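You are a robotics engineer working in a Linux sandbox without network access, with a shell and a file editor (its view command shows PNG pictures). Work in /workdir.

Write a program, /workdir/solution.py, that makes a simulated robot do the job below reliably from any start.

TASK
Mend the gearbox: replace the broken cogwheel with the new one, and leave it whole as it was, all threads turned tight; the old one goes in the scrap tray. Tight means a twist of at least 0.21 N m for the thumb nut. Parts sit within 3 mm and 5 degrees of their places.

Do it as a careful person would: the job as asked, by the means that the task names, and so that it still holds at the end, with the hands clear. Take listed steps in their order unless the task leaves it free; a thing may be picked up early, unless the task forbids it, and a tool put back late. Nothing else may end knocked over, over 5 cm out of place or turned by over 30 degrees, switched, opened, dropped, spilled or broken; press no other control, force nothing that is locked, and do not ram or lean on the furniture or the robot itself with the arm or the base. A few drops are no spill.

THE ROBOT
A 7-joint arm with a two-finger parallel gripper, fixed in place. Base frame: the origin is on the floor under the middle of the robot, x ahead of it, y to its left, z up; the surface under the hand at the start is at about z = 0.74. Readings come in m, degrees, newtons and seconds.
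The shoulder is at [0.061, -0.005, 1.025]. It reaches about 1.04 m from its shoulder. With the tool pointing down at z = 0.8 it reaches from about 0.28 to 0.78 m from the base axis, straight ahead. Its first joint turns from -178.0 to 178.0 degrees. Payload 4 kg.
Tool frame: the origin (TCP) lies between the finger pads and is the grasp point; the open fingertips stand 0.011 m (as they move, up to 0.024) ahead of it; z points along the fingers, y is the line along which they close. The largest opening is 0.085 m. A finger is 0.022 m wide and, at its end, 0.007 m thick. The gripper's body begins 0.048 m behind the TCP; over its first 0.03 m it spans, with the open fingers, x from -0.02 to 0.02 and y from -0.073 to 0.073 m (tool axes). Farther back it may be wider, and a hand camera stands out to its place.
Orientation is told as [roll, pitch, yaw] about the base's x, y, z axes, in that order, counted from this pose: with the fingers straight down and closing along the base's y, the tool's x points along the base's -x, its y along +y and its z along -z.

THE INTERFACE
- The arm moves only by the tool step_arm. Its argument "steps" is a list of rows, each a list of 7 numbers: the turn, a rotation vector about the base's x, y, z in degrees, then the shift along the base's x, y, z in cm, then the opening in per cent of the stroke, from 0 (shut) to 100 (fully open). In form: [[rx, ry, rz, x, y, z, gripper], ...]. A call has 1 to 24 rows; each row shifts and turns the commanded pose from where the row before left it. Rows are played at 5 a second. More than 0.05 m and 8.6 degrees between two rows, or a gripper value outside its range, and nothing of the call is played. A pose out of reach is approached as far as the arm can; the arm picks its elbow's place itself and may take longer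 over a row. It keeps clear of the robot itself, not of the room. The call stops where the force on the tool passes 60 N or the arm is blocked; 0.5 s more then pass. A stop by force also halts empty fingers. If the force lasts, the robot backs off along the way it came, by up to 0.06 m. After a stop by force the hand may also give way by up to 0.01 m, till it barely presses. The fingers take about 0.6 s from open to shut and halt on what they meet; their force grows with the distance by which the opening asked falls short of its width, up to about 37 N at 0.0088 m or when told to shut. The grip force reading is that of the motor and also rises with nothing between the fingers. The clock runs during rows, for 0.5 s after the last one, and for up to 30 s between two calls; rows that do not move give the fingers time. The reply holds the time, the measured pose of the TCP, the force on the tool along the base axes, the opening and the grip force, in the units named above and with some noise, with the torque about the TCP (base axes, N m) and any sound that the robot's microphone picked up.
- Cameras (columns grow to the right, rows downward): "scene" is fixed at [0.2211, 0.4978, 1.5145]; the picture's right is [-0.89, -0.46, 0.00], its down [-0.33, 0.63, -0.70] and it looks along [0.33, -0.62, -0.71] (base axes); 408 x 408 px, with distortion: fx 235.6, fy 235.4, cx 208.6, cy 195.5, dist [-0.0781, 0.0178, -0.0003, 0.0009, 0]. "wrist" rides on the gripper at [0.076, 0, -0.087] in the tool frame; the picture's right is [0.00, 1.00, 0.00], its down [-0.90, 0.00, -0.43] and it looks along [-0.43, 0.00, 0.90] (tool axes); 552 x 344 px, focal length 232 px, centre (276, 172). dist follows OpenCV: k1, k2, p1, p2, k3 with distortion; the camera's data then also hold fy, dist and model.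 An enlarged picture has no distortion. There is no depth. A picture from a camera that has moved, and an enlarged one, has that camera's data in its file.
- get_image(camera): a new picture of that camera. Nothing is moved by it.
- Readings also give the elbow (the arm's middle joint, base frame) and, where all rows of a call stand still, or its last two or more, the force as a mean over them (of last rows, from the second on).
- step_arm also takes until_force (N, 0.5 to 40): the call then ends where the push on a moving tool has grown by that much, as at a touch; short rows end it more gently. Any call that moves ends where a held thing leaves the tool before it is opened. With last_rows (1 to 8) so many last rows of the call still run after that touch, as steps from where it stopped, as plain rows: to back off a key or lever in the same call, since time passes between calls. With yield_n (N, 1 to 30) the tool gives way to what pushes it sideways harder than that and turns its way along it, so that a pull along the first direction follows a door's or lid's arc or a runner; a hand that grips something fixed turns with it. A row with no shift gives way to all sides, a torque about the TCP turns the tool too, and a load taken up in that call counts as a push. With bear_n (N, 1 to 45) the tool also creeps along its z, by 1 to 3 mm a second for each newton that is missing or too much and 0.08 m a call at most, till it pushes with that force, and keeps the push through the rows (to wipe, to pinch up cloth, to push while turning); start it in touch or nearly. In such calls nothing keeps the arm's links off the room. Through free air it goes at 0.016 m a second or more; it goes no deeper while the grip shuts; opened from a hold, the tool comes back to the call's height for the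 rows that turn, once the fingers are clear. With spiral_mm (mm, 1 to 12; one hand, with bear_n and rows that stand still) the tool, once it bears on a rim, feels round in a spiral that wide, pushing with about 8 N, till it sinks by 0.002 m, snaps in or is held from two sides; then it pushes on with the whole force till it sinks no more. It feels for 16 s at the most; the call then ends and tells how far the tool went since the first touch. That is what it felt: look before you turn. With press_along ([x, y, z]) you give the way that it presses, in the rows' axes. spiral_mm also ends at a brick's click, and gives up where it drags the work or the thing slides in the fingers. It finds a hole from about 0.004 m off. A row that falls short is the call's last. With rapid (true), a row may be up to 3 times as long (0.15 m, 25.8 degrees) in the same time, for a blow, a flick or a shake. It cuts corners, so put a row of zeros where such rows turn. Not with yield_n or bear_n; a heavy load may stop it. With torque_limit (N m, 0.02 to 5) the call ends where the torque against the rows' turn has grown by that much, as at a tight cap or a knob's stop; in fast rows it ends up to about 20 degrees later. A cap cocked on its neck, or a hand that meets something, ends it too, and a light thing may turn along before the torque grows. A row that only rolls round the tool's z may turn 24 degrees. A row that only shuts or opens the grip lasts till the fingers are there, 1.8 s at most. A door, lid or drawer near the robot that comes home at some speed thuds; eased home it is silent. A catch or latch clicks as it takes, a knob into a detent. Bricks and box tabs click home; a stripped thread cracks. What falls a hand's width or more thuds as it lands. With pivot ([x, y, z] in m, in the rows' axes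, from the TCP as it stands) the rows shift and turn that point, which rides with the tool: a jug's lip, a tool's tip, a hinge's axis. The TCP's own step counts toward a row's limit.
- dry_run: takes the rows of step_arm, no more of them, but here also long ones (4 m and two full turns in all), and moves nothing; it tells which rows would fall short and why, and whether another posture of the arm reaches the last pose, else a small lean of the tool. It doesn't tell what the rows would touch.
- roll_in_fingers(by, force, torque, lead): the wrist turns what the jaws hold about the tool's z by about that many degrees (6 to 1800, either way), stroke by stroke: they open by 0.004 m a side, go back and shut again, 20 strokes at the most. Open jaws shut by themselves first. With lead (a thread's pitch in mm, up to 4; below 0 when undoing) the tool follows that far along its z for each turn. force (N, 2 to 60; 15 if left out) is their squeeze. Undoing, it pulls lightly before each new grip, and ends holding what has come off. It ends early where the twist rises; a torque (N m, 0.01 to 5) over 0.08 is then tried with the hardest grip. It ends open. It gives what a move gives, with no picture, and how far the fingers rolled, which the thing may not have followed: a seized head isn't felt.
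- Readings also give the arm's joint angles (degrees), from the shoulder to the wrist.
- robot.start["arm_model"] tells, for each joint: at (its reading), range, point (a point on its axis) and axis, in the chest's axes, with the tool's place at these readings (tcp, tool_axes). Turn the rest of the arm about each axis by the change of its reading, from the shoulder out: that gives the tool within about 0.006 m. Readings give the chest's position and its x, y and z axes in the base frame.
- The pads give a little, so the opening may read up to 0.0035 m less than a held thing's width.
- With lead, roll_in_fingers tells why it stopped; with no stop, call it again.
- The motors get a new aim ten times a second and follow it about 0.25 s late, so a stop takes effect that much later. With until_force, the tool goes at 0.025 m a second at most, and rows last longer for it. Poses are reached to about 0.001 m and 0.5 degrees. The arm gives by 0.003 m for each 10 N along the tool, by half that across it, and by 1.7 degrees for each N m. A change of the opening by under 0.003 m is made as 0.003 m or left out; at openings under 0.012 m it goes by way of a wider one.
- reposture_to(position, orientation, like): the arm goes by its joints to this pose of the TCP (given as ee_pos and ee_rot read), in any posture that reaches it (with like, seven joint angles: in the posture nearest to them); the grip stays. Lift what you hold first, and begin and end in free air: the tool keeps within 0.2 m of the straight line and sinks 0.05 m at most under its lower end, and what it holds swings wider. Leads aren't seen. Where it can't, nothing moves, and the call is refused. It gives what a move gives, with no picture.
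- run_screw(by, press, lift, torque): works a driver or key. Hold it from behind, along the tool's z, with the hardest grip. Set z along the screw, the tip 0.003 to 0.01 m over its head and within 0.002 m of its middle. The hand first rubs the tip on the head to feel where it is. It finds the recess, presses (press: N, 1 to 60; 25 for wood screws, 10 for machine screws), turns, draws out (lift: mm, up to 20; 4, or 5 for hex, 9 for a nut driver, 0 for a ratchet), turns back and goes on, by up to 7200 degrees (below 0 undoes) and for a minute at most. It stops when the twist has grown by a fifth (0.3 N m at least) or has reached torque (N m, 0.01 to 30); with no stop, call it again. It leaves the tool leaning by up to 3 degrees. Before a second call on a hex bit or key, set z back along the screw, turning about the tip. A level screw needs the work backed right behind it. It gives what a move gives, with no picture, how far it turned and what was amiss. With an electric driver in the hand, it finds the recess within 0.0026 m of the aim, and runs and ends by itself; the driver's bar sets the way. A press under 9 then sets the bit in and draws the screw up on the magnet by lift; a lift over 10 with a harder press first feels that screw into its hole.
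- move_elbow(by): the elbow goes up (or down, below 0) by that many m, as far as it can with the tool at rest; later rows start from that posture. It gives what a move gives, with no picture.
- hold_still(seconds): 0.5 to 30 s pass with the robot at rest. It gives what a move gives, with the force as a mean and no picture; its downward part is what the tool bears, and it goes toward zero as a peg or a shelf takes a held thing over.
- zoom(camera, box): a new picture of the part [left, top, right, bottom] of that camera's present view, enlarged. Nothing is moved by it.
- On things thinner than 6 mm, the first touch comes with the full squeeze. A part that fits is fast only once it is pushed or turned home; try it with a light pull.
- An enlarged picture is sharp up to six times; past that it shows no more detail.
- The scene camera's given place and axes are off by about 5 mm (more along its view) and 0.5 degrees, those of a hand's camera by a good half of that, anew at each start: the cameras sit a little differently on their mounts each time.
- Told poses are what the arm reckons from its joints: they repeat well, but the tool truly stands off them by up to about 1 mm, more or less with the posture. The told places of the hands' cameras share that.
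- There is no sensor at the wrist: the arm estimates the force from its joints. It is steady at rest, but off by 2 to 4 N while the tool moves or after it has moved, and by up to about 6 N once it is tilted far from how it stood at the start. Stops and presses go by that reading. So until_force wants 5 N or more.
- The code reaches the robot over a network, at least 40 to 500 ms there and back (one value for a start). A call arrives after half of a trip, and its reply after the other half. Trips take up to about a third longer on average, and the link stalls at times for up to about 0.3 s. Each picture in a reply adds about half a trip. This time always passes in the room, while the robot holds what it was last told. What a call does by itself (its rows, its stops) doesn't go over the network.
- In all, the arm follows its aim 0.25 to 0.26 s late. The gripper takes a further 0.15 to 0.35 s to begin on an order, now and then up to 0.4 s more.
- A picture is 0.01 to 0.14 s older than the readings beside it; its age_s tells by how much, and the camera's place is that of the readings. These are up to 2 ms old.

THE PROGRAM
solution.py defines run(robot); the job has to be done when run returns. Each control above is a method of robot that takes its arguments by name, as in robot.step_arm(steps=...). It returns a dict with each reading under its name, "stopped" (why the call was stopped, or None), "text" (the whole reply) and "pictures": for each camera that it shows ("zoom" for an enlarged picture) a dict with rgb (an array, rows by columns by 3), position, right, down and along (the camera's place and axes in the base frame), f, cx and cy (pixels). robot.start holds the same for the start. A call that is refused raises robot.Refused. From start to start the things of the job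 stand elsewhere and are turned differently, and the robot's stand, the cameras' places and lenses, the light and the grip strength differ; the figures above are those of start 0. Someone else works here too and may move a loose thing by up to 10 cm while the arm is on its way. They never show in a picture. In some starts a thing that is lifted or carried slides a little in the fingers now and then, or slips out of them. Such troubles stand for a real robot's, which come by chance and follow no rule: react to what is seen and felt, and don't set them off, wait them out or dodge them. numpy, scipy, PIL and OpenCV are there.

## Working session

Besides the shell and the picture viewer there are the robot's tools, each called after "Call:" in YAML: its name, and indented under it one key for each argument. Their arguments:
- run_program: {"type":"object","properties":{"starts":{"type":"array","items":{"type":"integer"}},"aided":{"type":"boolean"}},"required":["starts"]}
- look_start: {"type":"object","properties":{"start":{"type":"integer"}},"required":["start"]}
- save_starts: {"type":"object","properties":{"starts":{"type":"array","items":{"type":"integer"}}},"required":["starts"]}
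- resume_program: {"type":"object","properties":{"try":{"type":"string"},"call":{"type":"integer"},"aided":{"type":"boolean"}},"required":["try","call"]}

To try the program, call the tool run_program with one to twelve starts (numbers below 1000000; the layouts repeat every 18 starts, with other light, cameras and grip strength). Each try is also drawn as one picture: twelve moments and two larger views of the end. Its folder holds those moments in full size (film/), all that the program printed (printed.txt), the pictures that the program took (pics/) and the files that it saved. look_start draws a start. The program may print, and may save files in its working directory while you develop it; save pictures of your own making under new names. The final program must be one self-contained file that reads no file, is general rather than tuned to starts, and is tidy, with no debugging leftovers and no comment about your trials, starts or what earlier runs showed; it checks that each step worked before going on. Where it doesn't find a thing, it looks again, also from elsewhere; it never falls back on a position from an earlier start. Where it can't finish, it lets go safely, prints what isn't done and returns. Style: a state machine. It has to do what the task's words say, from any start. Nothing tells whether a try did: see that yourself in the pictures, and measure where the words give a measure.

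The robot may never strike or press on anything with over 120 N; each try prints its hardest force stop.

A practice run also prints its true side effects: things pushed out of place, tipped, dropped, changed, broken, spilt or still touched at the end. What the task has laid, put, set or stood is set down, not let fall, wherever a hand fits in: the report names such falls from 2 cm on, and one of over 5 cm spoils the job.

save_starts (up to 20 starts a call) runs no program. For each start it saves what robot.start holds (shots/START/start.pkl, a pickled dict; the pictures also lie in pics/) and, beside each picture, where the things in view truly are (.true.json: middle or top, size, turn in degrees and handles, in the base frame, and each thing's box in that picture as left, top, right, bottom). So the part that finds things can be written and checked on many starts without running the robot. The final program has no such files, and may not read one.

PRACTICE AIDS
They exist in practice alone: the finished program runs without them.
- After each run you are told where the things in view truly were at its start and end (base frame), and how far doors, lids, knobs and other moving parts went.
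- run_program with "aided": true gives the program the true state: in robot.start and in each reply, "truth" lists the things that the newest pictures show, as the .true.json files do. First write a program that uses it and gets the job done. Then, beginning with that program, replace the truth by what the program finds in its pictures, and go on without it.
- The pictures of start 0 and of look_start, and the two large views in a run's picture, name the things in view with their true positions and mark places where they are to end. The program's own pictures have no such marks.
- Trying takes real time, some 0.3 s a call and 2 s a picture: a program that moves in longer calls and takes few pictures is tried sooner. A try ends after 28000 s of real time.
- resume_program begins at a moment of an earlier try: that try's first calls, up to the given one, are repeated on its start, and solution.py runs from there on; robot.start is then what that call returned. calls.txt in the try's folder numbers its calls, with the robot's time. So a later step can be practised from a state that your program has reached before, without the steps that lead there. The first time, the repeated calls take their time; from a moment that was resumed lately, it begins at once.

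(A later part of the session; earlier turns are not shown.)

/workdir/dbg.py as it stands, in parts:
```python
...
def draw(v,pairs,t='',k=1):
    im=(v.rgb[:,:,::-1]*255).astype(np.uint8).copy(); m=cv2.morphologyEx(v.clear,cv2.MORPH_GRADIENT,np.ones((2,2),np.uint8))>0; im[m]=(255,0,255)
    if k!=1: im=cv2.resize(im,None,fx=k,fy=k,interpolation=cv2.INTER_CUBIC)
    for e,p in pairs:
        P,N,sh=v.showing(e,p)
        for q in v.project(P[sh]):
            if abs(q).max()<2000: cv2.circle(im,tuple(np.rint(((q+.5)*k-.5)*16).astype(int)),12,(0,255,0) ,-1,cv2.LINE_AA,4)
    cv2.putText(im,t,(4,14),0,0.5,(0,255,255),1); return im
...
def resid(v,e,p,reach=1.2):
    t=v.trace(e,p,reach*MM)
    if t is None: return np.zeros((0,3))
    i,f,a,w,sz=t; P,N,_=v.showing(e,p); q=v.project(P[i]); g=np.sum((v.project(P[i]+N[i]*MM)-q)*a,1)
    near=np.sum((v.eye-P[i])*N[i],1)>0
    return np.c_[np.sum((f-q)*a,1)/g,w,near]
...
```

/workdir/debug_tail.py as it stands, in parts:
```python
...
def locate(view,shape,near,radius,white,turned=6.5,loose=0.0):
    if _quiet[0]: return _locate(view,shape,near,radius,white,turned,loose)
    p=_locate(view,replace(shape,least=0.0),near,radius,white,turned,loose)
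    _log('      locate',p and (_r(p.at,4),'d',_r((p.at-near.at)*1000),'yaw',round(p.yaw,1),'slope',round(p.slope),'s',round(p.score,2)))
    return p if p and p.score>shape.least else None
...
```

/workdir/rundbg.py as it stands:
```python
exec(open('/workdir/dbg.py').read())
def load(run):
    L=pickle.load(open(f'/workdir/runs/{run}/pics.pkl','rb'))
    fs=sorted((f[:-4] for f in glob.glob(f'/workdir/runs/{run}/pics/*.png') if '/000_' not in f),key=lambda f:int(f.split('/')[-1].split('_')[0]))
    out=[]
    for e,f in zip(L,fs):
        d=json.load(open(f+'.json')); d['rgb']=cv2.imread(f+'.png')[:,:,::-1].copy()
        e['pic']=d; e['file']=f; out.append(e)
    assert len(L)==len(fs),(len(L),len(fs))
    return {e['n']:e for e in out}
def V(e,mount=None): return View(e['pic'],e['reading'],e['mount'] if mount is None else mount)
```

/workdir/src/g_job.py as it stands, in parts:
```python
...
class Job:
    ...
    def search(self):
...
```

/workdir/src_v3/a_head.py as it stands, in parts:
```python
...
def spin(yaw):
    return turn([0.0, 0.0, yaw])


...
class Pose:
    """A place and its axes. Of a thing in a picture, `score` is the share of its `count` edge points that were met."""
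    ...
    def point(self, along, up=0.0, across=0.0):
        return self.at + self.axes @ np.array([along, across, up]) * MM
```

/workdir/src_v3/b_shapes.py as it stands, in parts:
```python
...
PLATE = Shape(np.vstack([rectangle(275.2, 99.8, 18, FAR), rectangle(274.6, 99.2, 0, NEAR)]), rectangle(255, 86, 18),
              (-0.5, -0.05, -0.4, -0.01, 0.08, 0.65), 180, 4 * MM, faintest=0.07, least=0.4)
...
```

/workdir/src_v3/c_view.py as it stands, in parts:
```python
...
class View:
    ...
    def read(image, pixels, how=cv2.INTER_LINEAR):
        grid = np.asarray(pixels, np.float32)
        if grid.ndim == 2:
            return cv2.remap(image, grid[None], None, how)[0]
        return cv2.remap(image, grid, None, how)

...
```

Call:
run_program:
  starts: [132,133,134,135,136,137,138,139,140,141,142,143]
  aided: true

```text
start 132: the program ran to its end; ended at 891 s after 532 calls; force stops 0; side effects: none; picture: runs/034_start132/film.png
truly, at the start (base frame, m): gearbox base middle [0.555, -0.008, 0.777], turned -78.0 degrees; pinion gear middle [0.545, 0.043, 0.789], turned -78.0 degrees; cogwheel middle [0.716, 0.167, 0.758], turned 18.0 degrees; output gear middle [0.568, -0.068, 0.782], turned -78.0 degrees; bearing bar middle [0.555, -0.008, 0.801], turned -78.0 degrees; thumb nut middle [0.532, 0.104, 0.813], turned -78.0 degrees; thumb nut middle [0.578, -0.121, 0.813], turned -78.0 degrees; hand wheel middle [0.545, 0.043, 0.818], turned -78.0 degrees; broken cogwheel middle [0.557, -0.017, 0.777], turned -78.0 degrees; scrap tray top [0.708, -0.27, 0.744], turned -90.0 degrees
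truly, at the end (base frame, m): gearbox base middle [0.555, -0.009, 0.777], turned -79.0 degrees; pinion gear middle [0.545, 0.042, 0.789], turned -77.0 degrees; cogwheel middle [0.557, -0.017, 0.777], turned 22.0 degrees; output gear middle [0.567, -0.069, 0.782], turned -78.0 degrees; bearing bar middle [0.555, -0.009, 0.801], turned -78.0 degrees; thumb nut middle [0.532, 0.104, 0.813], turned -69.0 degrees; thumb nut middle [0.578, -0.121, 0.813], turned -162.0 degrees; hand wheel middle [0.545, 0.042, 0.818], turned -78.0 degrees; broken cogwheel middle [0.71, -0.27, 0.762], turned -23.0 degrees; scrap tray top [0.708, -0.27, 0.744], turned -90.0 degrees; scrap tray middle [0.708, -0.27, 0.755], turned -90.0 degrees
The gearbox is mended.

start 133: the program ran to its end; ended at 906 s after 555 calls; force stops 0; side effects: none; picture: runs/034_start133/film.png
truly, at the start (base frame, m): gearbox base middle [0.582, 0.103, 0.777], turned -130.0 degrees; pinion gear middle [0.616, 0.143, 0.789], turned -130.0 degrees; cogwheel middle [0.623, 0.338, 0.758], turned 66.0 degrees; output gear middle [0.543, 0.056, 0.782], turned -130.0 degrees; bearing bar middle [0.582, 0.103, 0.801], turned -130.0 degrees; thumb nut middle [0.656, 0.191, 0.813], turned -130.0 degrees; thumb nut middle [0.508, 0.015, 0.813], turned -130.0 degrees; hand wheel middle [0.616, 0.143, 0.818], turned -130.0 degrees; broken cogwheel middle [0.577, 0.096, 0.777], turned -130.0 degrees; scrap tray top [0.658, -0.17, 0.744], turned -90.0 degrees; scrap tray middle [0.658, -0.17, 0.755], turned -90.0 degrees
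truly, at the end (base frame, m): gearbox base middle [0.582, 0.103, 0.777], turned -130.0 degrees; pinion gear middle [0.616, 0.142, 0.789], turned -131.0 degrees; cogwheel middle [0.577, 0.096, 0.777], turned 73.0 degrees; output gear middle [0.543, 0.056, 0.782], turned -129.0 degrees; bearing bar middle [0.583, 0.103, 0.801], turned -130.0 degrees; thumb nut middle [0.509, 0.015, 0.813], turned -77.0 degrees; hand wheel middle [0.616, 0.142, 0.818], turned -130.0 degrees; broken cogwheel middle [0.659, -0.171, 0.762], turned 164.0 degrees; scrap tray top [0.658, -0.17, 0.744], turned -90.0 degrees; scrap tray middle [0.658, -0.17, 0.755], turned -90.0 degrees; leaflet middle [0.834, 0.155, 0.873], turned -93.0 degrees
The gearbox is mended.

start 134: the program ran to its end; ended at 1154 s after 576 calls; force stops 0; side effects: none; picture: runs/034_start134/film.png
truly, at the start (base frame, m): gearbox base middle [0.686, -0.003, 0.777], turned -72.0 degrees; pinion gear middle [0.67, 0.047, 0.789], turned -72.0 degrees; cogwheel middle [0.561, 0.253, 0.758], turned 123.0 degrees; output gear middle [0.705, -0.061, 0.782], turned -72.0 degrees; bearing bar middle [0.686, -0.003, 0.801], turned -72.0 degrees; thumb nut middle [0.651, 0.107, 0.813], turned -72.0 degrees; thumb nut middle [0.722, -0.112, 0.813], turned -72.0 degrees; hand wheel middle [0.67, 0.047, 0.818], turned -72.0 degrees; broken cogwheel middle [0.689, -0.011, 0.777], turned -72.0 degrees; scrap tray top [0.758, -0.27, 0.744], turned -90.0 degrees; yellow plug middle [0.615, -0.43, 0.747], turned -90.0 degrees; red plug middle [0.614, -0.48, 0.747], turned -90.0 degrees; scrap tray middle [0.758, -0.27, 0.755], turned -90.0 degrees
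truly, at the end (base frame, m): gearbox base middle [0.686, -0.003, 0.777], turned -72.0 degrees; pinion gear middle [0.67, 0.047, 0.789], turned -73.0 degrees; cogwheel middle [0.689, -0.01, 0.777], turned 132.0 degrees; output gear middle [0.705, -0.061, 0.782], turned -72.0 degrees; bearing bar middle [0.687, -0.003, 0.801], turned -72.0 degrees; thumb nut middle [0.651, 0.107, 0.813], turned -77.0 degrees; thumb nut middle [0.722, -0.112, 0.813], turned -149.0 degrees; hand wheel middle [0.67, 0.047, 0.818], turned -72.0 degrees; broken cogwheel middle [0.757, -0.269, 0.762], turned -21.0 degrees; scrap tray top [0.758, -0.27, 0.744], turned -90.0 degrees
The gearbox is mended.

start 135: the program ran to its end; ended at 1056 s after 546 calls; force stops 0; side effects: none; picture: runs/034_start135/film.png
truly, at the start (base frame, m): gearbox base middle [0.62, 0.039, 0.777], turned -53.0 degrees; pinion gear middle [0.588, 0.08, 0.789], turned -53.0 degrees; cogwheel middle [0.568, 0.319, 0.758], turned 117.0 degrees; output gear middle [0.657, -0.01, 0.782], turned -53.0 degrees; bearing bar middle [0.62, 0.039, 0.801], turned -53.0 degrees; thumb nut middle [0.55, 0.13, 0.813], turned -53.0 degrees; hand wheel middle [0.588, 0.08, 0.818], turned -53.0 degrees; broken cogwheel middle [0.625, 0.032, 0.777], turned -53.0 degrees; scrap tray top [0.658, -0.22, 0.744], turned -90.0 degrees; scrap tray middle [0.658, -0.22, 0.755], turned -90.0 degrees; yellow plug middle [0.515, -0.38, 0.747], turned -90.0 degrees; red plug middle [0.514, -0.43, 0.747], turned -90.0 degrees
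truly, at the end (base frame, m): gearbox base middle [0.62, 0.039, 0.777], turned -53.0 degrees; pinion gear middle [0.589, 0.08, 0.789], turned -54.0 degrees; cogwheel middle [0.625, 0.032, 0.777], turned 117.0 degrees; output gear middle [0.657, -0.01, 0.782], turned -49.0 degrees; bearing bar middle [0.621, 0.039, 0.801], turned -53.0 degrees; thumb nut middle [0.551, 0.131, 0.813], turned -91.0 degrees; thumb nut middle [0.69, -0.053, 0.813], turned -154.0 degrees; hand wheel middle [0.589, 0.08, 0.818], turned -52.0 degrees; broken cogwheel middle [0.661, -0.22, 0.762], turned -21.0 degrees; scrap tray top [0.658, -0.22, 0.744], turned -90.0 degrees; scrap tray middle [0.658, -0.22, 0.755], turned -90.0 degrees; leaflet middle [0.905, 0.065, 0.873], turned -79.0 degrees
The gearbox is mended.

start 136: the program ran to its end; ended at 1009 s after 601 calls; force stops 0; side effects: none; picture: runs/034_start136/film.png
truly, at the start (base frame, m): gearbox base middle [0.588, 0.158, 0.777], turned -163.0 degrees; pinion gear middle [0.638, 0.172, 0.789], turned -163.0 degrees; cogwheel middle [0.562, 0.493, 0.758], turned -42.0 degrees; output gear middle [0.529, 0.14, 0.782], turned -163.0 degrees; bearing bar middle [0.588, 0.158, 0.801], turned -163.0 degrees; thumb nut middle [0.698, 0.19, 0.813], turned -163.0 degrees; thumb nut middle [0.477, 0.125, 0.813], turned -163.0 degrees; hand wheel middle [0.638, 0.172, 0.818], turned -163.0 degrees; broken cogwheel middle [0.58, 0.155, 0.777], turned -163.0 degrees; scrap tray top [0.658, -0.12, 0.744], turned -90.0 degrees
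truly, at the end (base frame, m): gearbox base middle [0.588, 0.158, 0.777], turned -163.0 degrees; pinion gear middle [0.638, 0.172, 0.789], turned -163.0 degrees; cogwheel middle [0.58, 0.155, 0.777], turned -40.0 degrees; output gear middle [0.529, 0.14, 0.782], turned -160.0 degrees; bearing bar middle [0.588, 0.158, 0.801], turned -163.0 degrees; thumb nut middle [0.698, 0.191, 0.813], turned 31.0 degrees; thumb nut middle [0.478, 0.125, 0.813], turned -21.0 degrees; hand wheel middle [0.638, 0.172, 0.818], turned -163.0 degrees; broken cogwheel middle [0.66, -0.12, 0.762], turned 169.0 degrees; scrap tray top [0.658, -0.12, 0.744], turned -90.0 degrees; scrap tray middle [0.658, -0.12, 0.755], turned -90.0 degrees; yellow plug middle [0.515, -0.28, 0.747], turned -90.0 degrees; leaflet middle [0.915, 0.129, 0.873], turned -89.0 degrees
The gearbox is mended.

start 137: the program ran to its end; ended at 1068 s after 562 calls; force stops 0; side effects: none; picture: runs/034_start137/film.png
truly, at the start (base frame, m): gearbox base middle [0.631, 0.057, 0.777], turned -99.0 degrees; pinion gear middle [0.639, 0.109, 0.789], turned -99.0 degrees; cogwheel middle [0.695, 0.377, 0.758], turned 66.0 degrees; output gear middle [0.622, -0.003, 0.782], turned -99.0 degrees; bearing bar middle [0.631, 0.057, 0.801], turned -99.0 degrees; thumb nut middle [0.648, 0.171, 0.813], turned -99.0 degrees; thumb nut middle [0.613, -0.056, 0.813], turned -99.0 degrees; hand wheel middle [0.639, 0.109, 0.818], turned -99.0 degrees; broken cogwheel middle [0.63, 0.049, 0.777], turned -99.0 degrees; scrap tray top [0.708, -0.22, 0.744], turned -90.0 degrees
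truly, at the end (base frame, m): gearbox base middle [0.631, 0.057, 0.777], turned -99.0 degrees; pinion gear middle [0.638, 0.109, 0.789], turned -99.0 degrees; cogwheel middle [0.63, 0.049, 0.777], turned 71.0 degrees; output gear middle [0.621, -0.003, 0.782], turned -95.0 degrees; bearing bar middle [0.631, 0.058, 0.801], turned -99.0 degrees; thumb nut middle [0.614, -0.056, 0.813], turned -174.0 degrees; hand wheel middle [0.638, 0.109, 0.818], turned -99.0 degrees; broken cogwheel middle [0.707, -0.219, 0.762], turned 162.0 degrees; scrap tray top [0.708, -0.22, 0.744], turned -90.0 degrees; scrap tray middle [0.708, -0.22, 0.755], turned -90.0 degrees; leaflet middle [0.933, 0.002, 0.873], turned -104.0 degrees
The gearbox is mended.

start 138: the program ran to its end; ended at 1131 s after 657 calls; force stops 0; side effects: none; picture: runs/034_start138/film.png
truly, at the start (base frame, m): gearbox base middle [0.564, 0.073, 0.777], turned -150.0 degrees; pinion gear middle [0.609, 0.099, 0.789], turned -150.0 degrees; cogwheel middle [0.642, 0.422, 0.758], turned 5.0 degrees; output gear middle [0.511, 0.043, 0.782], turned -150.0 degrees; bearing bar middle [0.564, 0.073, 0.801], turned -150.0 degrees; thumb nut middle [0.664, 0.13, 0.813], turned -150.0 degrees; thumb nut middle [0.464, 0.017, 0.813], turned -150.0 degrees; hand wheel middle [0.609, 0.099, 0.818], turned -150.0 degrees; broken cogwheel middle [0.557, 0.069, 0.777], turned -150.0 degrees; scrap tray top [0.658, -0.17, 0.744], turned -90.0 degrees
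truly, at the end (base frame, m): gearbox base middle [0.564, 0.073, 0.777], turned -151.0 degrees; pinion gear middle [0.609, 0.099, 0.789], turned -150.0 degrees; cogwheel middle [0.556, 0.069, 0.777], turned 6.0 degrees; output gear middle [0.51, 0.043, 0.782], turned -152.0 degrees; bearing bar middle [0.564, 0.073, 0.801], turned -151.0 degrees; thumb nut middle [0.664, 0.13, 0.813], turned -33.0 degrees; thumb nut middle [0.464, 0.017, 0.813], turned -144.0 degrees; hand wheel middle [0.609, 0.099, 0.818], turned -150.0 degrees; broken cogwheel middle [0.66, -0.169, 0.762], turned 165.0 degrees; scrap tray top [0.658, -0.17, 0.744], turned -90.0 degrees; scrap tray middle [0.658, -0.17, 0.755], turned -90.0 degrees; leaflet middle [0.848, 0.119, 0.873], turned -91.0 degrees; yellow plug middle [0.516, -0.33, 0.747], turned -90.0 degrees
The gearbox is mended.

start 139: the program ran to its end; ended at 1058 s after 601 calls; force stops 0; side effects: none; picture: runs/034_start139/film.png
truly, at the start (base frame, m): gearbox base middle [0.551, 0.127, 0.777], turned -51.0 degrees; pinion gear middle [0.518, 0.168, 0.789], turned -51.0 degrees; cogwheel middle [0.582, 0.391, 0.758], turned 99.0 degrees; output gear middle [0.59, 0.08, 0.782], turned -51.0 degrees; bearing bar middle [0.551, 0.127, 0.801], turned -51.0 degrees; thumb nut middle [0.478, 0.217, 0.813], turned -51.0 degrees; thumb nut middle [0.624, 0.038, 0.813], turned -51.0 degrees; hand wheel middle [0.518, 0.168, 0.818], turned -51.0 degrees; broken cogwheel middle [0.556, 0.121, 0.777], turned -51.0 degrees; scrap tray top [0.658, -0.22, 0.744], turned -90.0 degrees
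truly, at the end (base frame, m): gearbox base middle [0.551, 0.127, 0.777], turned -51.0 degrees; pinion gear middle [0.517, 0.168, 0.789], turned -54.0 degrees; cogwheel middle [0.556, 0.121, 0.777], turned 97.0 degrees; output gear middle [0.589, 0.08, 0.782], turned -48.0 degrees; bearing bar middle [0.551, 0.128, 0.801], turned -51.0 degrees; thumb nut middle [0.478, 0.216, 0.813], turned -52.0 degrees; thumb nut middle [0.623, 0.038, 0.813], turned -137.0 degrees; hand wheel middle [0.517, 0.168, 0.818], turned -51.0 degrees; broken cogwheel middle [0.659, -0.22, 0.762], turned -21.0 degrees; scrap tray top [0.658, -0.22, 0.744], turned -90.0 degrees; scrap tray middle [0.658, -0.22, 0.755], turned -90.0 degrees; leaflet middle [0.914, -0.008, 0.873], turned -81.0 degrees
The gearbox is mended.

start 140: the program ran to its end; ended at 967 s after 544 calls; force stops 0; side effects: none; picture: runs/034_start140/film.png
truly, at the start (base frame, m): gearbox base middle [0.721, 0.099, 0.777], turned -82.0 degrees; pinion gear middle [0.714, 0.151, 0.789], turned -82.0 degrees; cogwheel middle [0.521, 0.327, 0.758], turned -36.0 degrees; output gear middle [0.73, 0.038, 0.782], turned -82.0 degrees; bearing bar middle [0.721, 0.099, 0.801], turned -82.0 degrees; thumb nut middle [0.704, 0.213, 0.813], turned -82.0 degrees; hand wheel middle [0.714, 0.151, 0.818], turned -82.0 degrees; broken cogwheel middle [0.722, 0.091, 0.777], turned -82.0 degrees; scrap tray top [0.611, -0.151, 0.744], turned -179.0 degrees
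truly, at the end (base frame, m): gearbox base middle [0.721, 0.099, 0.777], turned -82.0 degrees; pinion gear middle [0.714, 0.151, 0.789], turned -88.0 degrees; cogwheel middle [0.723, 0.091, 0.777], turned -33.0 degrees; output gear middle [0.73, 0.039, 0.782], turned -81.0 degrees; bearing bar middle [0.722, 0.1, 0.801], turned -82.0 degrees; thumb nut middle [0.738, -0.014, 0.813], turned 142.0 degrees; hand wheel middle [0.714, 0.151, 0.818], turned -81.0 degrees; broken cogwheel middle [0.612, -0.15, 0.762], turned 165.0 degrees; scrap tray top [0.611, -0.151, 0.744], turned -179.0 degrees; scrap tray middle [0.611, -0.151, 0.755], turned -179.0 degrees; leaflet middle [0.928, 0.029, 0.873], turned -88.0 degrees
The gearbox is mended.

start 141: the program ran to its end; ended at 952 s after 574 calls; force stops 0; side effects: none; picture: runs/034_start141/film.png
truly, at the start (base frame, m): gearbox base middle [0.613, -0.006, 0.777], turned -18.0 degrees; pinion gear middle [0.563, 0.01, 0.789], turned -18.0 degrees; cogwheel middle [0.524, 0.307, 0.758], turned 124.0 degrees; output gear middle [0.671, -0.025, 0.782], turned -18.0 degrees; bearing bar middle [0.613, -0.006, 0.801], turned -18.0 degrees; thumb nut middle [0.503, 0.029, 0.813], turned -18.0 degrees; thumb nut middle [0.722, -0.042, 0.813], turned -18.0 degrees; hand wheel middle [0.563, 0.01, 0.818], turned -18.0 degrees; broken cogwheel middle [0.621, -0.009, 0.777], turned -18.0 degrees; scrap tray top [0.708, -0.27, 0.744], turned -90.0 degrees
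truly, at the end (base frame, m): gearbox base middle [0.612, -0.008, 0.777], turned -18.0 degrees; pinion gear middle [0.562, 0.008, 0.789], turned -18.0 degrees; cogwheel middle [0.62, -0.01, 0.777], turned 128.0 degrees; output gear middle [0.67, -0.026, 0.782], turned -14.0 degrees; bearing bar middle [0.612, -0.008, 0.801], turned -18.0 degrees; thumb nut middle [0.502, 0.027, 0.813], turned 175.0 degrees; thumb nut middle [0.721, -0.043, 0.813], turned 110.0 degrees; hand wheel middle [0.562, 0.008, 0.818], turned -18.0 degrees; broken cogwheel middle [0.709, -0.27, 0.762], turned -23.0 degrees; scrap tray top [0.708, -0.27, 0.744], turned -90.0 degrees; scrap tray middle [0.708, -0.27, 0.755], turned -90.0 degrees; leaflet middle [0.939, -0.029, 0.873], turned -90.0 degrees
The gearbox is mended.

start 142: the program ran to its end; ended at 1140 s after 592 calls; force stops 0; side effects: none; picture: runs/034_start142/film.png
truly, at the start (base frame, m): gearbox base middle [0.628, 0.121, 0.777], turned -98.0 degrees; pinion gear middle [0.635, 0.173, 0.789], turned -98.0 degrees; cogwheel middle [0.593, 0.391, 0.758], turned 139.0 degrees; output gear middle [0.619, 0.061, 0.782], turned -98.0 degrees; bearing bar middle [0.628, 0.121, 0.801], turned -98.0 degrees; thumb nut middle [0.644, 0.235, 0.813], turned -98.0 degrees; thumb nut middle [0.611, 0.007, 0.813], turned -98.0 degrees; hand wheel middle [0.635, 0.173, 0.818], turned -98.0 degrees; broken cogwheel middle [0.627, 0.113, 0.777], turned -98.0 degrees; scrap tray top [0.658, -0.17, 0.744], turned -90.0 degrees; leaflet middle [0.843, 0.124, 0.873], turned -91.0 degrees; scrap tray middle [0.658, -0.17, 0.755], turned -90.0 degrees
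truly, at the end (base frame, m): gearbox base middle [0.628, 0.121, 0.777], turned -98.0 degrees; pinion gear middle [0.635, 0.172, 0.789], turned -97.0 degrees; cogwheel middle [0.626, 0.113, 0.777], turned 136.0 degrees; output gear middle [0.619, 0.06, 0.782], turned -99.0 degrees; bearing bar middle [0.627, 0.121, 0.801], turned -98.0 degrees; thumb nut middle [0.611, 0.007, 0.813], turned -115.0 degrees; hand wheel middle [0.635, 0.172, 0.818], turned -98.0 degrees; broken cogwheel middle [0.659, -0.17, 0.762], turned 164.0 degrees; scrap tray top [0.658, -0.17, 0.744], turned -90.0 degrees; scrap tray middle [0.658, -0.17, 0.755], turned -90.0 degrees; leaflet middle [0.843, 0.124, 0.873], turned -91.0 degrees; yellow plug middle [0.515, -0.33, 0.747], turned -90.0 degrees
The gearbox is mended.

start 143: the program ran to its end; ended at 1130 s after 637 calls; force stops 0; side effects: none; picture: runs/034_start143/film.png
truly, at the start (base frame, m): gearbox base middle [0.684, 0.028, 0.777], turned -75.0 degrees; pinion gear middle [0.67, 0.078, 0.789], turned -75.0 degrees; cogwheel middle [0.652, 0.314, 0.758], turned 14.0 degrees; output gear middle [0.699, -0.032, 0.782], turned -75.0 degrees; bearing bar middle [0.684, 0.028, 0.801], turned -75.0 degrees; thumb nut middle [0.654, 0.139, 0.813], turned -75.0 degrees; thumb nut middle [0.713, -0.083, 0.813], turned -75.0 degrees; hand wheel middle [0.67, 0.078, 0.818], turned -75.0 degrees; broken cogwheel middle [0.686, 0.02, 0.777], turned -75.0 degrees; scrap tray top [0.808, -0.22, 0.744], turned -90.0 degrees; yellow plug middle [0.666, -0.38, 0.747], turned -90.0 degrees; red plug middle [0.664, -0.43, 0.747], turned -90.0 degrees
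truly, at the end (base frame, m): gearbox base middle [0.683, 0.028, 0.777], turned -75.0 degrees; pinion gear middle [0.669, 0.078, 0.789], turned -79.0 degrees; cogwheel middle [0.685, 0.02, 0.777], turned 18.0 degrees; output gear middle [0.699, -0.031, 0.782], turned -70.0 degrees; bearing bar middle [0.683, 0.028, 0.801], turned -75.0 degrees; thumb nut middle [0.653, 0.139, 0.813], turned -66.0 degrees; thumb nut middle [0.714, -0.083, 0.813], turned -157.0 degrees; hand wheel middle [0.669, 0.078, 0.818], turned -75.0 degrees; broken cogwheel middle [0.808, -0.219, 0.762], turned -16.0 degrees; scrap tray top [0.808, -0.22, 0.744], turned -90.0 degrees
The gearbox is mended.
```

```bash
cd /workdir; python3 brief.py runs/034_* | cut -c1-240; cat > verify.py <<'E'
import pickle,sys,numpy as np,re
for run in sys.argv[1:]:
    P=pickle.load(open(run+'/pics.pkl','rb')); e=P[-1]; tr=e['truth']
    if not tr: print(run,'no truth'); continue
    g=[t for t in tr if t['name']=='gearbox base'][0]; a=np.radians(g['yaw']); R=np.array([[np.cos(a),-np.sin(a)],[np.sin(a),np.cos(a)]])
    s=''
    for t in tr:
        if t['name'] in('cogwheel','output gear','bearing bar','thumb nut','hand wheel'):
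            q=(np.array(t['centre'][:2])-g['centre'][:2])@R*1000; s+=f" {t['name'].split()[-1]}({q[0]:.0f},{q[1]:.0f},{t['foot_top_z'][0]*1000-740:.0f},t{t['tilt']})"
    L=open(run+'/log.txt').read(); print(run[5:],e['state'],s,'tight',L.count('rose to the torque') or len(re.findall('stopped: the twist',L)))
E
python3 verify.py runs/034_*
```

```text
##### runs/034_start132 877.3 s 522 calls
  calibrate None 15.2 #12  sightings[([0.552,-0.008,0.74],0.31)] sightings[([0.556,-0.009,0.74],0.29)] s0.69 s0.66 gearbox [0.5553, -0.0094, 0.74] -78.26 0.84 mount [1.99, 3.74, -0.56, -0.43, 0.1, -0.1] bias [0.4, 0.7, 0.0] -0.45
  release thumb nut 681.0 #412  pF[[0.4,1.4],[0.4,-0.5]]s0.69MOVED s0.95
##### runs/034_start133 888.9 s 543 calls
##### runs/034_start134 1139.0 s 567 calls
  calibrate None 20.6 #10  sightings[([0.684,-0.003,0.74],0.32)] sightings[([0.689,-0.002,0.74],0.24)] s0.68 s0.71 gearbox [0.6855, -0.0024, 0.74] -72.11 0.79 mount [0.92, 0.73, -2.27, 0.18, -0.04, -0.02] bias [-0.5, 0.2, 0.0] 0.09
  lift bearing bar 418.8 #202  #203:left the tool
  recover bearing bar 420.6 #203  
  search bearing bar 422.2 #204  F[[-0.1,-0.3],[-0.1,-0.5]]s0.63 fallen [([0.686,-0.002,0.801],0,0.79,309) fallen [([0.686,-0.002,0.801],0,0.78,300)]
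  scrap broken cogwheel 586.8 #288  s0.71 HTrue[0.1,0.2,49.8][0.5,-0.1]s0.89 <yaw-0 tilt7 cam+0.1 slope6 room32> s0.86 s0.67
##### runs/034_start135 1039.2 s 535 calls
  release thumb nut 985.3 #498  pF[[0.0,1.1],[0.0,0.1]]s0.83MOVED s0.97
##### runs/034_start136 996.4 s 591 calls
  grasp new cogwheel 442.2 #274  s0.04
  search new cogwheel 448.1 #279  F[[-0.2,-0.3],[-0.2,0.5]]s0.91 fallen [([0.637,0.525,0.758],0,0.84,389)] fallen [([0.637,0.525,0.758],0,0.87,422)]
  approach new cogwheel 511.2 #300  <yaw+4 tilt10 cam+0.2 sw10 room103>
  grasp new cogwheel 515.4 #301  <yaw+4 tilt10 cam+0.2 sw10 room103>
  regrip new cogwheel 528.3 #309  HTrue[-6.7,0.2,50.7][10.1,-0.1]s0.91 <yaw+43 tilt10 cam+0.2 slope0 room48> s0.94 F[[-0.1,-0.3],[-0.1,0.3]]s0.86
##### runs/034_start137 1053.4 s 554 calls
  park thumb nut 212.1 #103  HTrue[-0.4,0.0,26.8][-1.0,-0.4]s0.93 s0.96 pF[[1.0,-0.8],[1.0,-1.2]]s0.79MOVED
  approach new cogwheel 535.6 #284  <yaw+50 tilt4 cam+0.1 sw4 room76> s0.89
  grasp new cogwheel 540.0 #286  <yaw+50 tilt4 cam+0.1 sw4 room77> s0.88
  insert new cogwheel 556.9 #296  HTrue[-4.2,0.2,50.3][4.1,-0.2]s0.91
##### runs/034_start138 1117.7 s 648 calls
  park thumb nut 313.6 #174  #175:left the tool #175:thud
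  recover thumb nut 315.4 #175  
  search thumb nut 316.6 #176  F[[-0.1,-0.0],[-0.1,0.3]]s0.87 fallen [([0.489,-0.155,0.747],179,0.76,171) fallen [([0.489,-0.155,0.748],180,0.89,234)]
  approach thumb nut 367.5 #199  <yaw+52 tilt55 cam+0.8 sw125 room4>
  grasp thumb nut 375.4 #202  <yaw+52 tilt55 cam+0.8 sw125 room4>
  park thumb nut 391.6 #210  <yaw+72 tilt35 cam-0.6 slope90 room10> #213:left the tool #213:thud
  recover thumb nut 396.1 #213  
  search thumb nut 397.6 #214  F[[-0.2,-0.4],[-0.2,0.5]]s0.83 fallen [([0.373,-0.088,0.753],91,0.65,85)] fallen [([0.373,-0.088,0.753],90,0.84,159)
  approach thumb nut 446.0 #235  <yaw+56 tilt15 cam+0.2 sw80 room5>
  grasp thumb nut 453.6 #238  <yaw+56 tilt15 cam+0.2 sw80 room5>
  park thumb nut 467.0 #246  <yaw+8 tilt10 cam+0.2 slope90 room22>
  search thumb nut 481.8 #255  F[[-0.1,-0.3],[-0.1,0.4]]s0.86 fallen [([0.447,-0.21,0.754],90,0.74,135) fallen [([0.447,-0.21,0.753],90,0.84,173)
  approach thumb nut 529.1 #277  <yaw+6 tilt21 cam+0.3 sw70 room5>
  grasp thumb nut 534.5 #279  <yaw+6 tilt21 cam+0.3 sw70 room5>
  park thumb nut 548.6 #288  <yaw+94 tilt45 cam-0.7 slope25 room-10> s0.97 fallen [([0.45,-0.202,0.747],0,0.95,173)] F[[-0.2,-0.1],[-0.2,0.2]]s0.86
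##### runs/034_start139 1042.9 s 590 calls
  regrip output gear 505.9 #310  HTrue[0.7,0.3,44.7][0.2,0.1]s0.93 s0.96 F[[-0.1,-0.0],[-0.1,0.2]]s0.89
  grasp output gear 536.5 #333  sNone
  search output gear 542.2 #337  F[[-0.3,-0.2],[-0.3,-0.0]]s0.89 fallen [([0.735,0.262,0.752],0,0.75,289) fallen [([0.736,0.262,0.752],0,0.89,397)]
##### runs/034_start140 953.6 s 535 calls
##### runs/034_start141 940.7 s 565 calls
  calibrate None 12.3 #9  sightings[([0.604,-0.001,0.74],0.29),([0.676,-0.025,0.74],0.11)] sightings[([0.612,-0.003,0.74],0.26),([0.7,-0.031,0.74],0.1)] s0.84 s0.81 s0.54 gearbox [0.6123, -0.0067, 0.74] -17.86 0.71 mount [-0.97, 2.96, -0.95
  park thumb nut 174.9 #100  HTrue[0.2,0.3,27.0][-0.9,0.2]s0.93 s0.91 pF[[-0.0,-1.0],[-0.0,0.1]]s0.83MOVED
  park thumb nut 315.0 #172  #173:left the tool #173:thud
  recover thumb nut 316.8 #173  
  search thumb nut 318.2 #174  F[[-0.5,-0.0],[-0.5,-0.3]]s0.81 fallen [([0.625,-0.16,0.747],0,0.78,120) fallen [([0.625,-0.16,0.747],0,0.86,145)]
  approach bearing bar 571.4 #366  s0.66
  grasp bearing bar 573.3 #368  s0.68
  release thumb nut 736.0 #455  pF[[-0.3,-1.4],[-0.3,-1.3]]s0.80MOVED s0.95
##### runs/034_start142 1125.7 s 584 calls
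  calibrate None 18.8 #13  sightings[([0.628,0.123,0.74],0.34)] sightings[([0.632,0.121,0.74],0.24)] s0.75 s0.55 gearbox [0.6281, 0.1211, 0.74] -98.15 0.89 mount [1.38, -1.4, -0.22, -0.04, -0.3, 0.05] bias [-0.3, -0.1, 0.0] -0.06
  lift bearing bar 385.0 #200  #201:left the tool
  recover bearing bar 387.4 #201  
  search bearing bar 388.9 #202  pF[[0.0,-1.2],[0.0,-0.0]]s0.75MOVED fallen [([0.628,0.121,0.801],2,0.87,372) fallen [([0.628,0.121,0.801],1,0.84,351)]
  grasp new cogwheel 574.4 #306  s0.17
  search new cogwheel 580.0 #310  pF[[-0.4,1.2],[-0.4,-1.8]]s0.77MOVED fallen [([0.573,0.327,0.758],0,0.92,463)] fallen [([0.573,0.327,0.758],0,0.9,448)]
  release thumb nut 909.6 #473  pF[[0.5,-0.3],[0.5,1.3]]s0.66MOVED s0.96
##### runs/034_start143 1117.2 s 627 calls
  calibrate None 17.3 #9  sightings[([0.68,0.033,0.74],0.33)] sightings[([0.687,0.027,0.74],0.24)] s0.69 s0.72 gearbox [0.684, 0.0277, 0.74] -75.19 0.86 mount [0.44, -1.43, -1.82, -0.33, -0.29, 0.03] bias [0.4, 0.0, 0.0] 0.19
  park thumb nut 184.0 #97  HTrue[0.7,-0.1,26.8][-0.3,-0.1]s0.95 s0.93 pF[[0.2,-1.7],[0.2,0.2]]s0.66MOVED
  recover thumb nut 329.1 #168  
  search thumb nut 330.4 #169  pF[[-0.5,1.1],[-0.5,0.1]]s0.69MOVED fallen [([0.713,-0.084,0.821],0,0.83,135) fallen [([0.713,-0.084,0.821],0,0.92,164)
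  park thumb nut 401.4 #203  HTrue[0.8,-0.0,26.6][-0.4,0.1]s0.94 #207:left the tool
  recover thumb nut 405.8 #207  
  search thumb nut 407.1 #208  pF[[0.6,-1.6],[0.6,-0.3]]s0.63MOVED fallen [([0.684,-0.177,0.747],0,0.93,166) fallen [([0.684,-0.177,0.747],0,0.94,171)
  scrap broken cogwheel 578.5 #324  s0.58 HTrue[-3.0,-0.2,53.9][4.7,0.1]s0.82 <yaw+0 tilt11 cam+0.2 slope6 room32> s0.8 s0.72
  miss thumb nut 712.9 #428  
  search thumb nut 715.1 #430  F[[-0.5,0.4],[-0.5,0.2]]s0.64 fallen [([0.592,0.36,0.747],0,0.96,176) fallen [([0.592,0.36,0.747],0,0.97,180)
034_start132 inspect  cogwheel(8,0,18,t0) gear(61,0,30,t0) bar(0,0,56,t0) nut(-115,-1,66,t0) nut(114,1,66,t0) wheel(-52,-0,70,t0) tight 2
034_start133 inspect  cogwheel(9,1,18,t0) gear(61,0,30,t0) bar(-1,1,56,t0) nut(-115,0,66,t0) nut(114,1,66,t0) wheel(-52,1,70,t0) tight 2
034_start134 inspect  cogwheel(8,1,18,t0) gear(61,0,30,t0) bar(0,1,56,t0) nut(-115,1,66,t0) nut(115,1,66,t0) wheel(-52,0,70,t0) tight 2
034_start135 inspect  cogwheel(9,-0,18,t0) gear(61,0,30,t0) bar(1,1,56,t0) nut(-115,0,66,t0) nut(116,1,66,t0) wheel(-51,-0,70,t0) tight 2
034_start136 inspect  cogwheel(9,1,18,t0) gear(62,-0,30,t0) bar(0,0,56,t0) nut(-115,1,66,t0) nut(115,-1,66,t0) wheel(-52,1,70,t0) tight 2
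034_start137 inspect  cogwheel(8,0,18,t0) gear(61,-0,30,t0) bar(-1,-0,56,t0) nut(-115,-1,66,t0) nut(114,1,66,t0) wheel(-52,-1,70,t0) tight 2
034_start138 inspect  cogwheel(9,-0,18,t0) gear(62,0,30,t0) bar(0,0,56,t0) nut(-115,-1,66,t0) nut(115,0,66,t0) wheel(-52,-1,70,t0) tight 2
034_start139 inspect  cogwheel(8,0,18,t0) gear(60,-0,30,t0) bar(-1,1,56,t0) nut(-115,-1,66,t0) nut(114,-0,66,t0) wheel(-53,-1,70,t0) tight 2
034_start140 inspect  cogwheel(8,1,18,t0) gear(61,1,30,t0) bar(-1,1,56,t0) nut(-115,0,66,t0) nut(114,1,66,t0) wheel(-52,0,70,t0) tight 2
034_start141 inspect  cogwheel(8,1,18,t0) gear(61,1,30,t0) bar(0,0,56,t0) nut(-115,-1,66,t0) nut(114,0,66,t0) wheel(-52,-0,70,t0) tight 2
034_start142 inspect  cogwheel(8,-1,18,t0) gear(62,-0,30,t0) bar(0,-1,56,t0) nut(-115,-0,66,t0) nut(115,-1,66,t0) wheel(-51,-0,70,t0) tight 2
034_start143 inspect  cogwheel(8,-0,18,t0) gear(61,0,30,t0) bar(0,0,56,t0) nut(-115,-0,66,t0) nut(115,1,66,t0) wheel(-52,-1,70,t0) tight 2
```

```bash
cd /workdir; cat > t46.py <<'E'
exec(open('rundbg.py').read())
import re,sys,ast
np.set_printoptions(precision=1,suppress=True,floatmode='fixed')
def above(run):
    P=load(run); L=open(f'runs/{run}/log.txt').read().split('\n')
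    g=[l for l in L if 'gearbox [' in l][0]; m=re.search(r'gearbox (\[.*?\]) ([-\d.]+)',g); G=Pose(ast.literal_eval(m.group(1)),spin(float(m.group(2))))
    out=[]
    for e in P.values():
        if e['kind']!='get_image' or abs(e['reading']['ee_pos'][2]-0.93)>0.003: continue
        v=V(e); q=(v.eye-G.at)@G.axes*1000
        if abs(q[0])>12 or abs(abs(q[1])-31)>8: continue
        out.append((e,v))
    return G,out
if __name__=='__main__':
    ims=[]
    for run in ['034_start142','034_start143']:
        G,out=above(run)
        for e,v in out:
            f=locate(v,PLATE,G,0.012,e['white']); q=(v.eye-G.at)@G.axes*1000; s=''
            for nm,sel in (('near',PLATE.edges[:,4]==np.sign(q[1])),('far',PLATE.edges[:,4]==-np.sign(q[1]))):
                r=resid(v,PLATE.edges[sel],G,2.5); s+=f' {nm} '+str(np.array([np.median(c[:,0]) for c in np.array_split(r,5)]))
            print(run,e['n'],[((f.point(u)-G.point(u))@G.axes)[1:2]*1000 for u in(-115,115)],'%.2f'%f.score,s)
        e,v=out[3]; ims.append(draw(v,[],run,3)[30:520,330:1330])
    cv2.imwrite('v/a.png',np.vstack(ims))
E
python3 t46.py
```

```text
034_start142 22 [array([-0.1]), array([0.3])] 0.74  near [-0.7 -1.0  0.2  0.2 -1.0] far [-0.1  0.2  0.0  0.3  0.1]
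034_start142 118 [array([-0.9]), array([0.1])] 0.73  near [-1.2 -1.2 -0.2  0.1  0.1] far [0.2 0.5 0.5 0.6 0.4]
034_start142 191 [array([-0.4]), array([-0.1])] 0.75  near [-1.3 -1.2  0.0 -0.2  0.1] far [0.2 0.6 0.5 0.5 0.5]
034_start142 205 [array([-0.3]), array([-0.1])] 0.73  near [-1.2 -1.2 -0.2 -0.1  0.1] far [-0.0  0.5  0.4  0.3  0.3]
034_start142 313 [array([-0.7]), array([-0.1])] 0.78  near [-1.1 -1.6  0.3  0.3 -0.1] far [0.4 0.6 0.6 0.7 0.1]
034_start142 478 [array([-0.3]), array([-0.5])] 0.66  near [-0.5 -1.2 -0.3  0.2  0.1] far [0.2 0.6 0.4 0.7 0.5]
034_start142 552 [array([-0.0]), array([-0.1])] 0.73  near [-0.3 -0.5  0.5  0.3 -0.8] far [-0.1  0.2  0.1  0.2  0.0]
034_start142 590 [array([-0.3]), array([-0.3])] 0.78  near [-0.9 -0.3  0.2 -0.3 -0.3] far [0.0 0.4 0.3 0.6 0.5]
034_start143 19 [array([-0.0]), array([-0.3])] 0.67  near [-0.1  0.0  0.3  0.4 -0.8] far [0.1 0.3 0.3 0.3 0.1]
034_start143 114 [array([-1.3]), array([-0.1])] 0.65  near [-1.4 -1.5  0.6 -0.1 -0.2] far [0.5 0.7 0.5 0.6 0.4]
034_start143 173 [array([-0.3]), array([-0.2])] 0.67  near [-0.2 -1.4  0.4  0.2 -1.1] far [0.2 0.7 0.5 0.3 0.3]
034_start143 212 [array([-0.7]), array([-0.7])] 0.57  near [-1.1 -1.5  0.2  0.0 -1.3] far [0.6 0.8 0.9 0.6 0.7]
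034_start143 258 [array([-1.1]), array([-0.6])] 0.68  near [-1.4 -1.2  0.5 -0.3 -0.3] far [0.4 0.8 0.7 0.6 0.7]
034_start143 433 [array([-0.4]), array([-0.2])] 0.59  near [-1.3 -1.1  0.6  0.2 -0.2] far [0.3 0.3 0.0 0.2 0.3]
034_start143 523 [array([-1.3]), array([-0.4])] 0.73  near [ 0.8  0.6 -0.4 -0.5 -0.3] far [1.7 1.5 1.2 1.1 0.4]
034_start143 596 [array([-1.1]), array([0.3])] 0.70  near [ 0.7  0.6 -0.0  0.0 -0.2] far [1.4 1.3 0.7 0.3 0.0]
034_start143 634 [array([-1.0]), array([0.6])] 0.73  near [ 0.1 -0.5  0.2  0.3 -0.6] far [ 1.4  1.1  0.5  0.2 -0.2]
```

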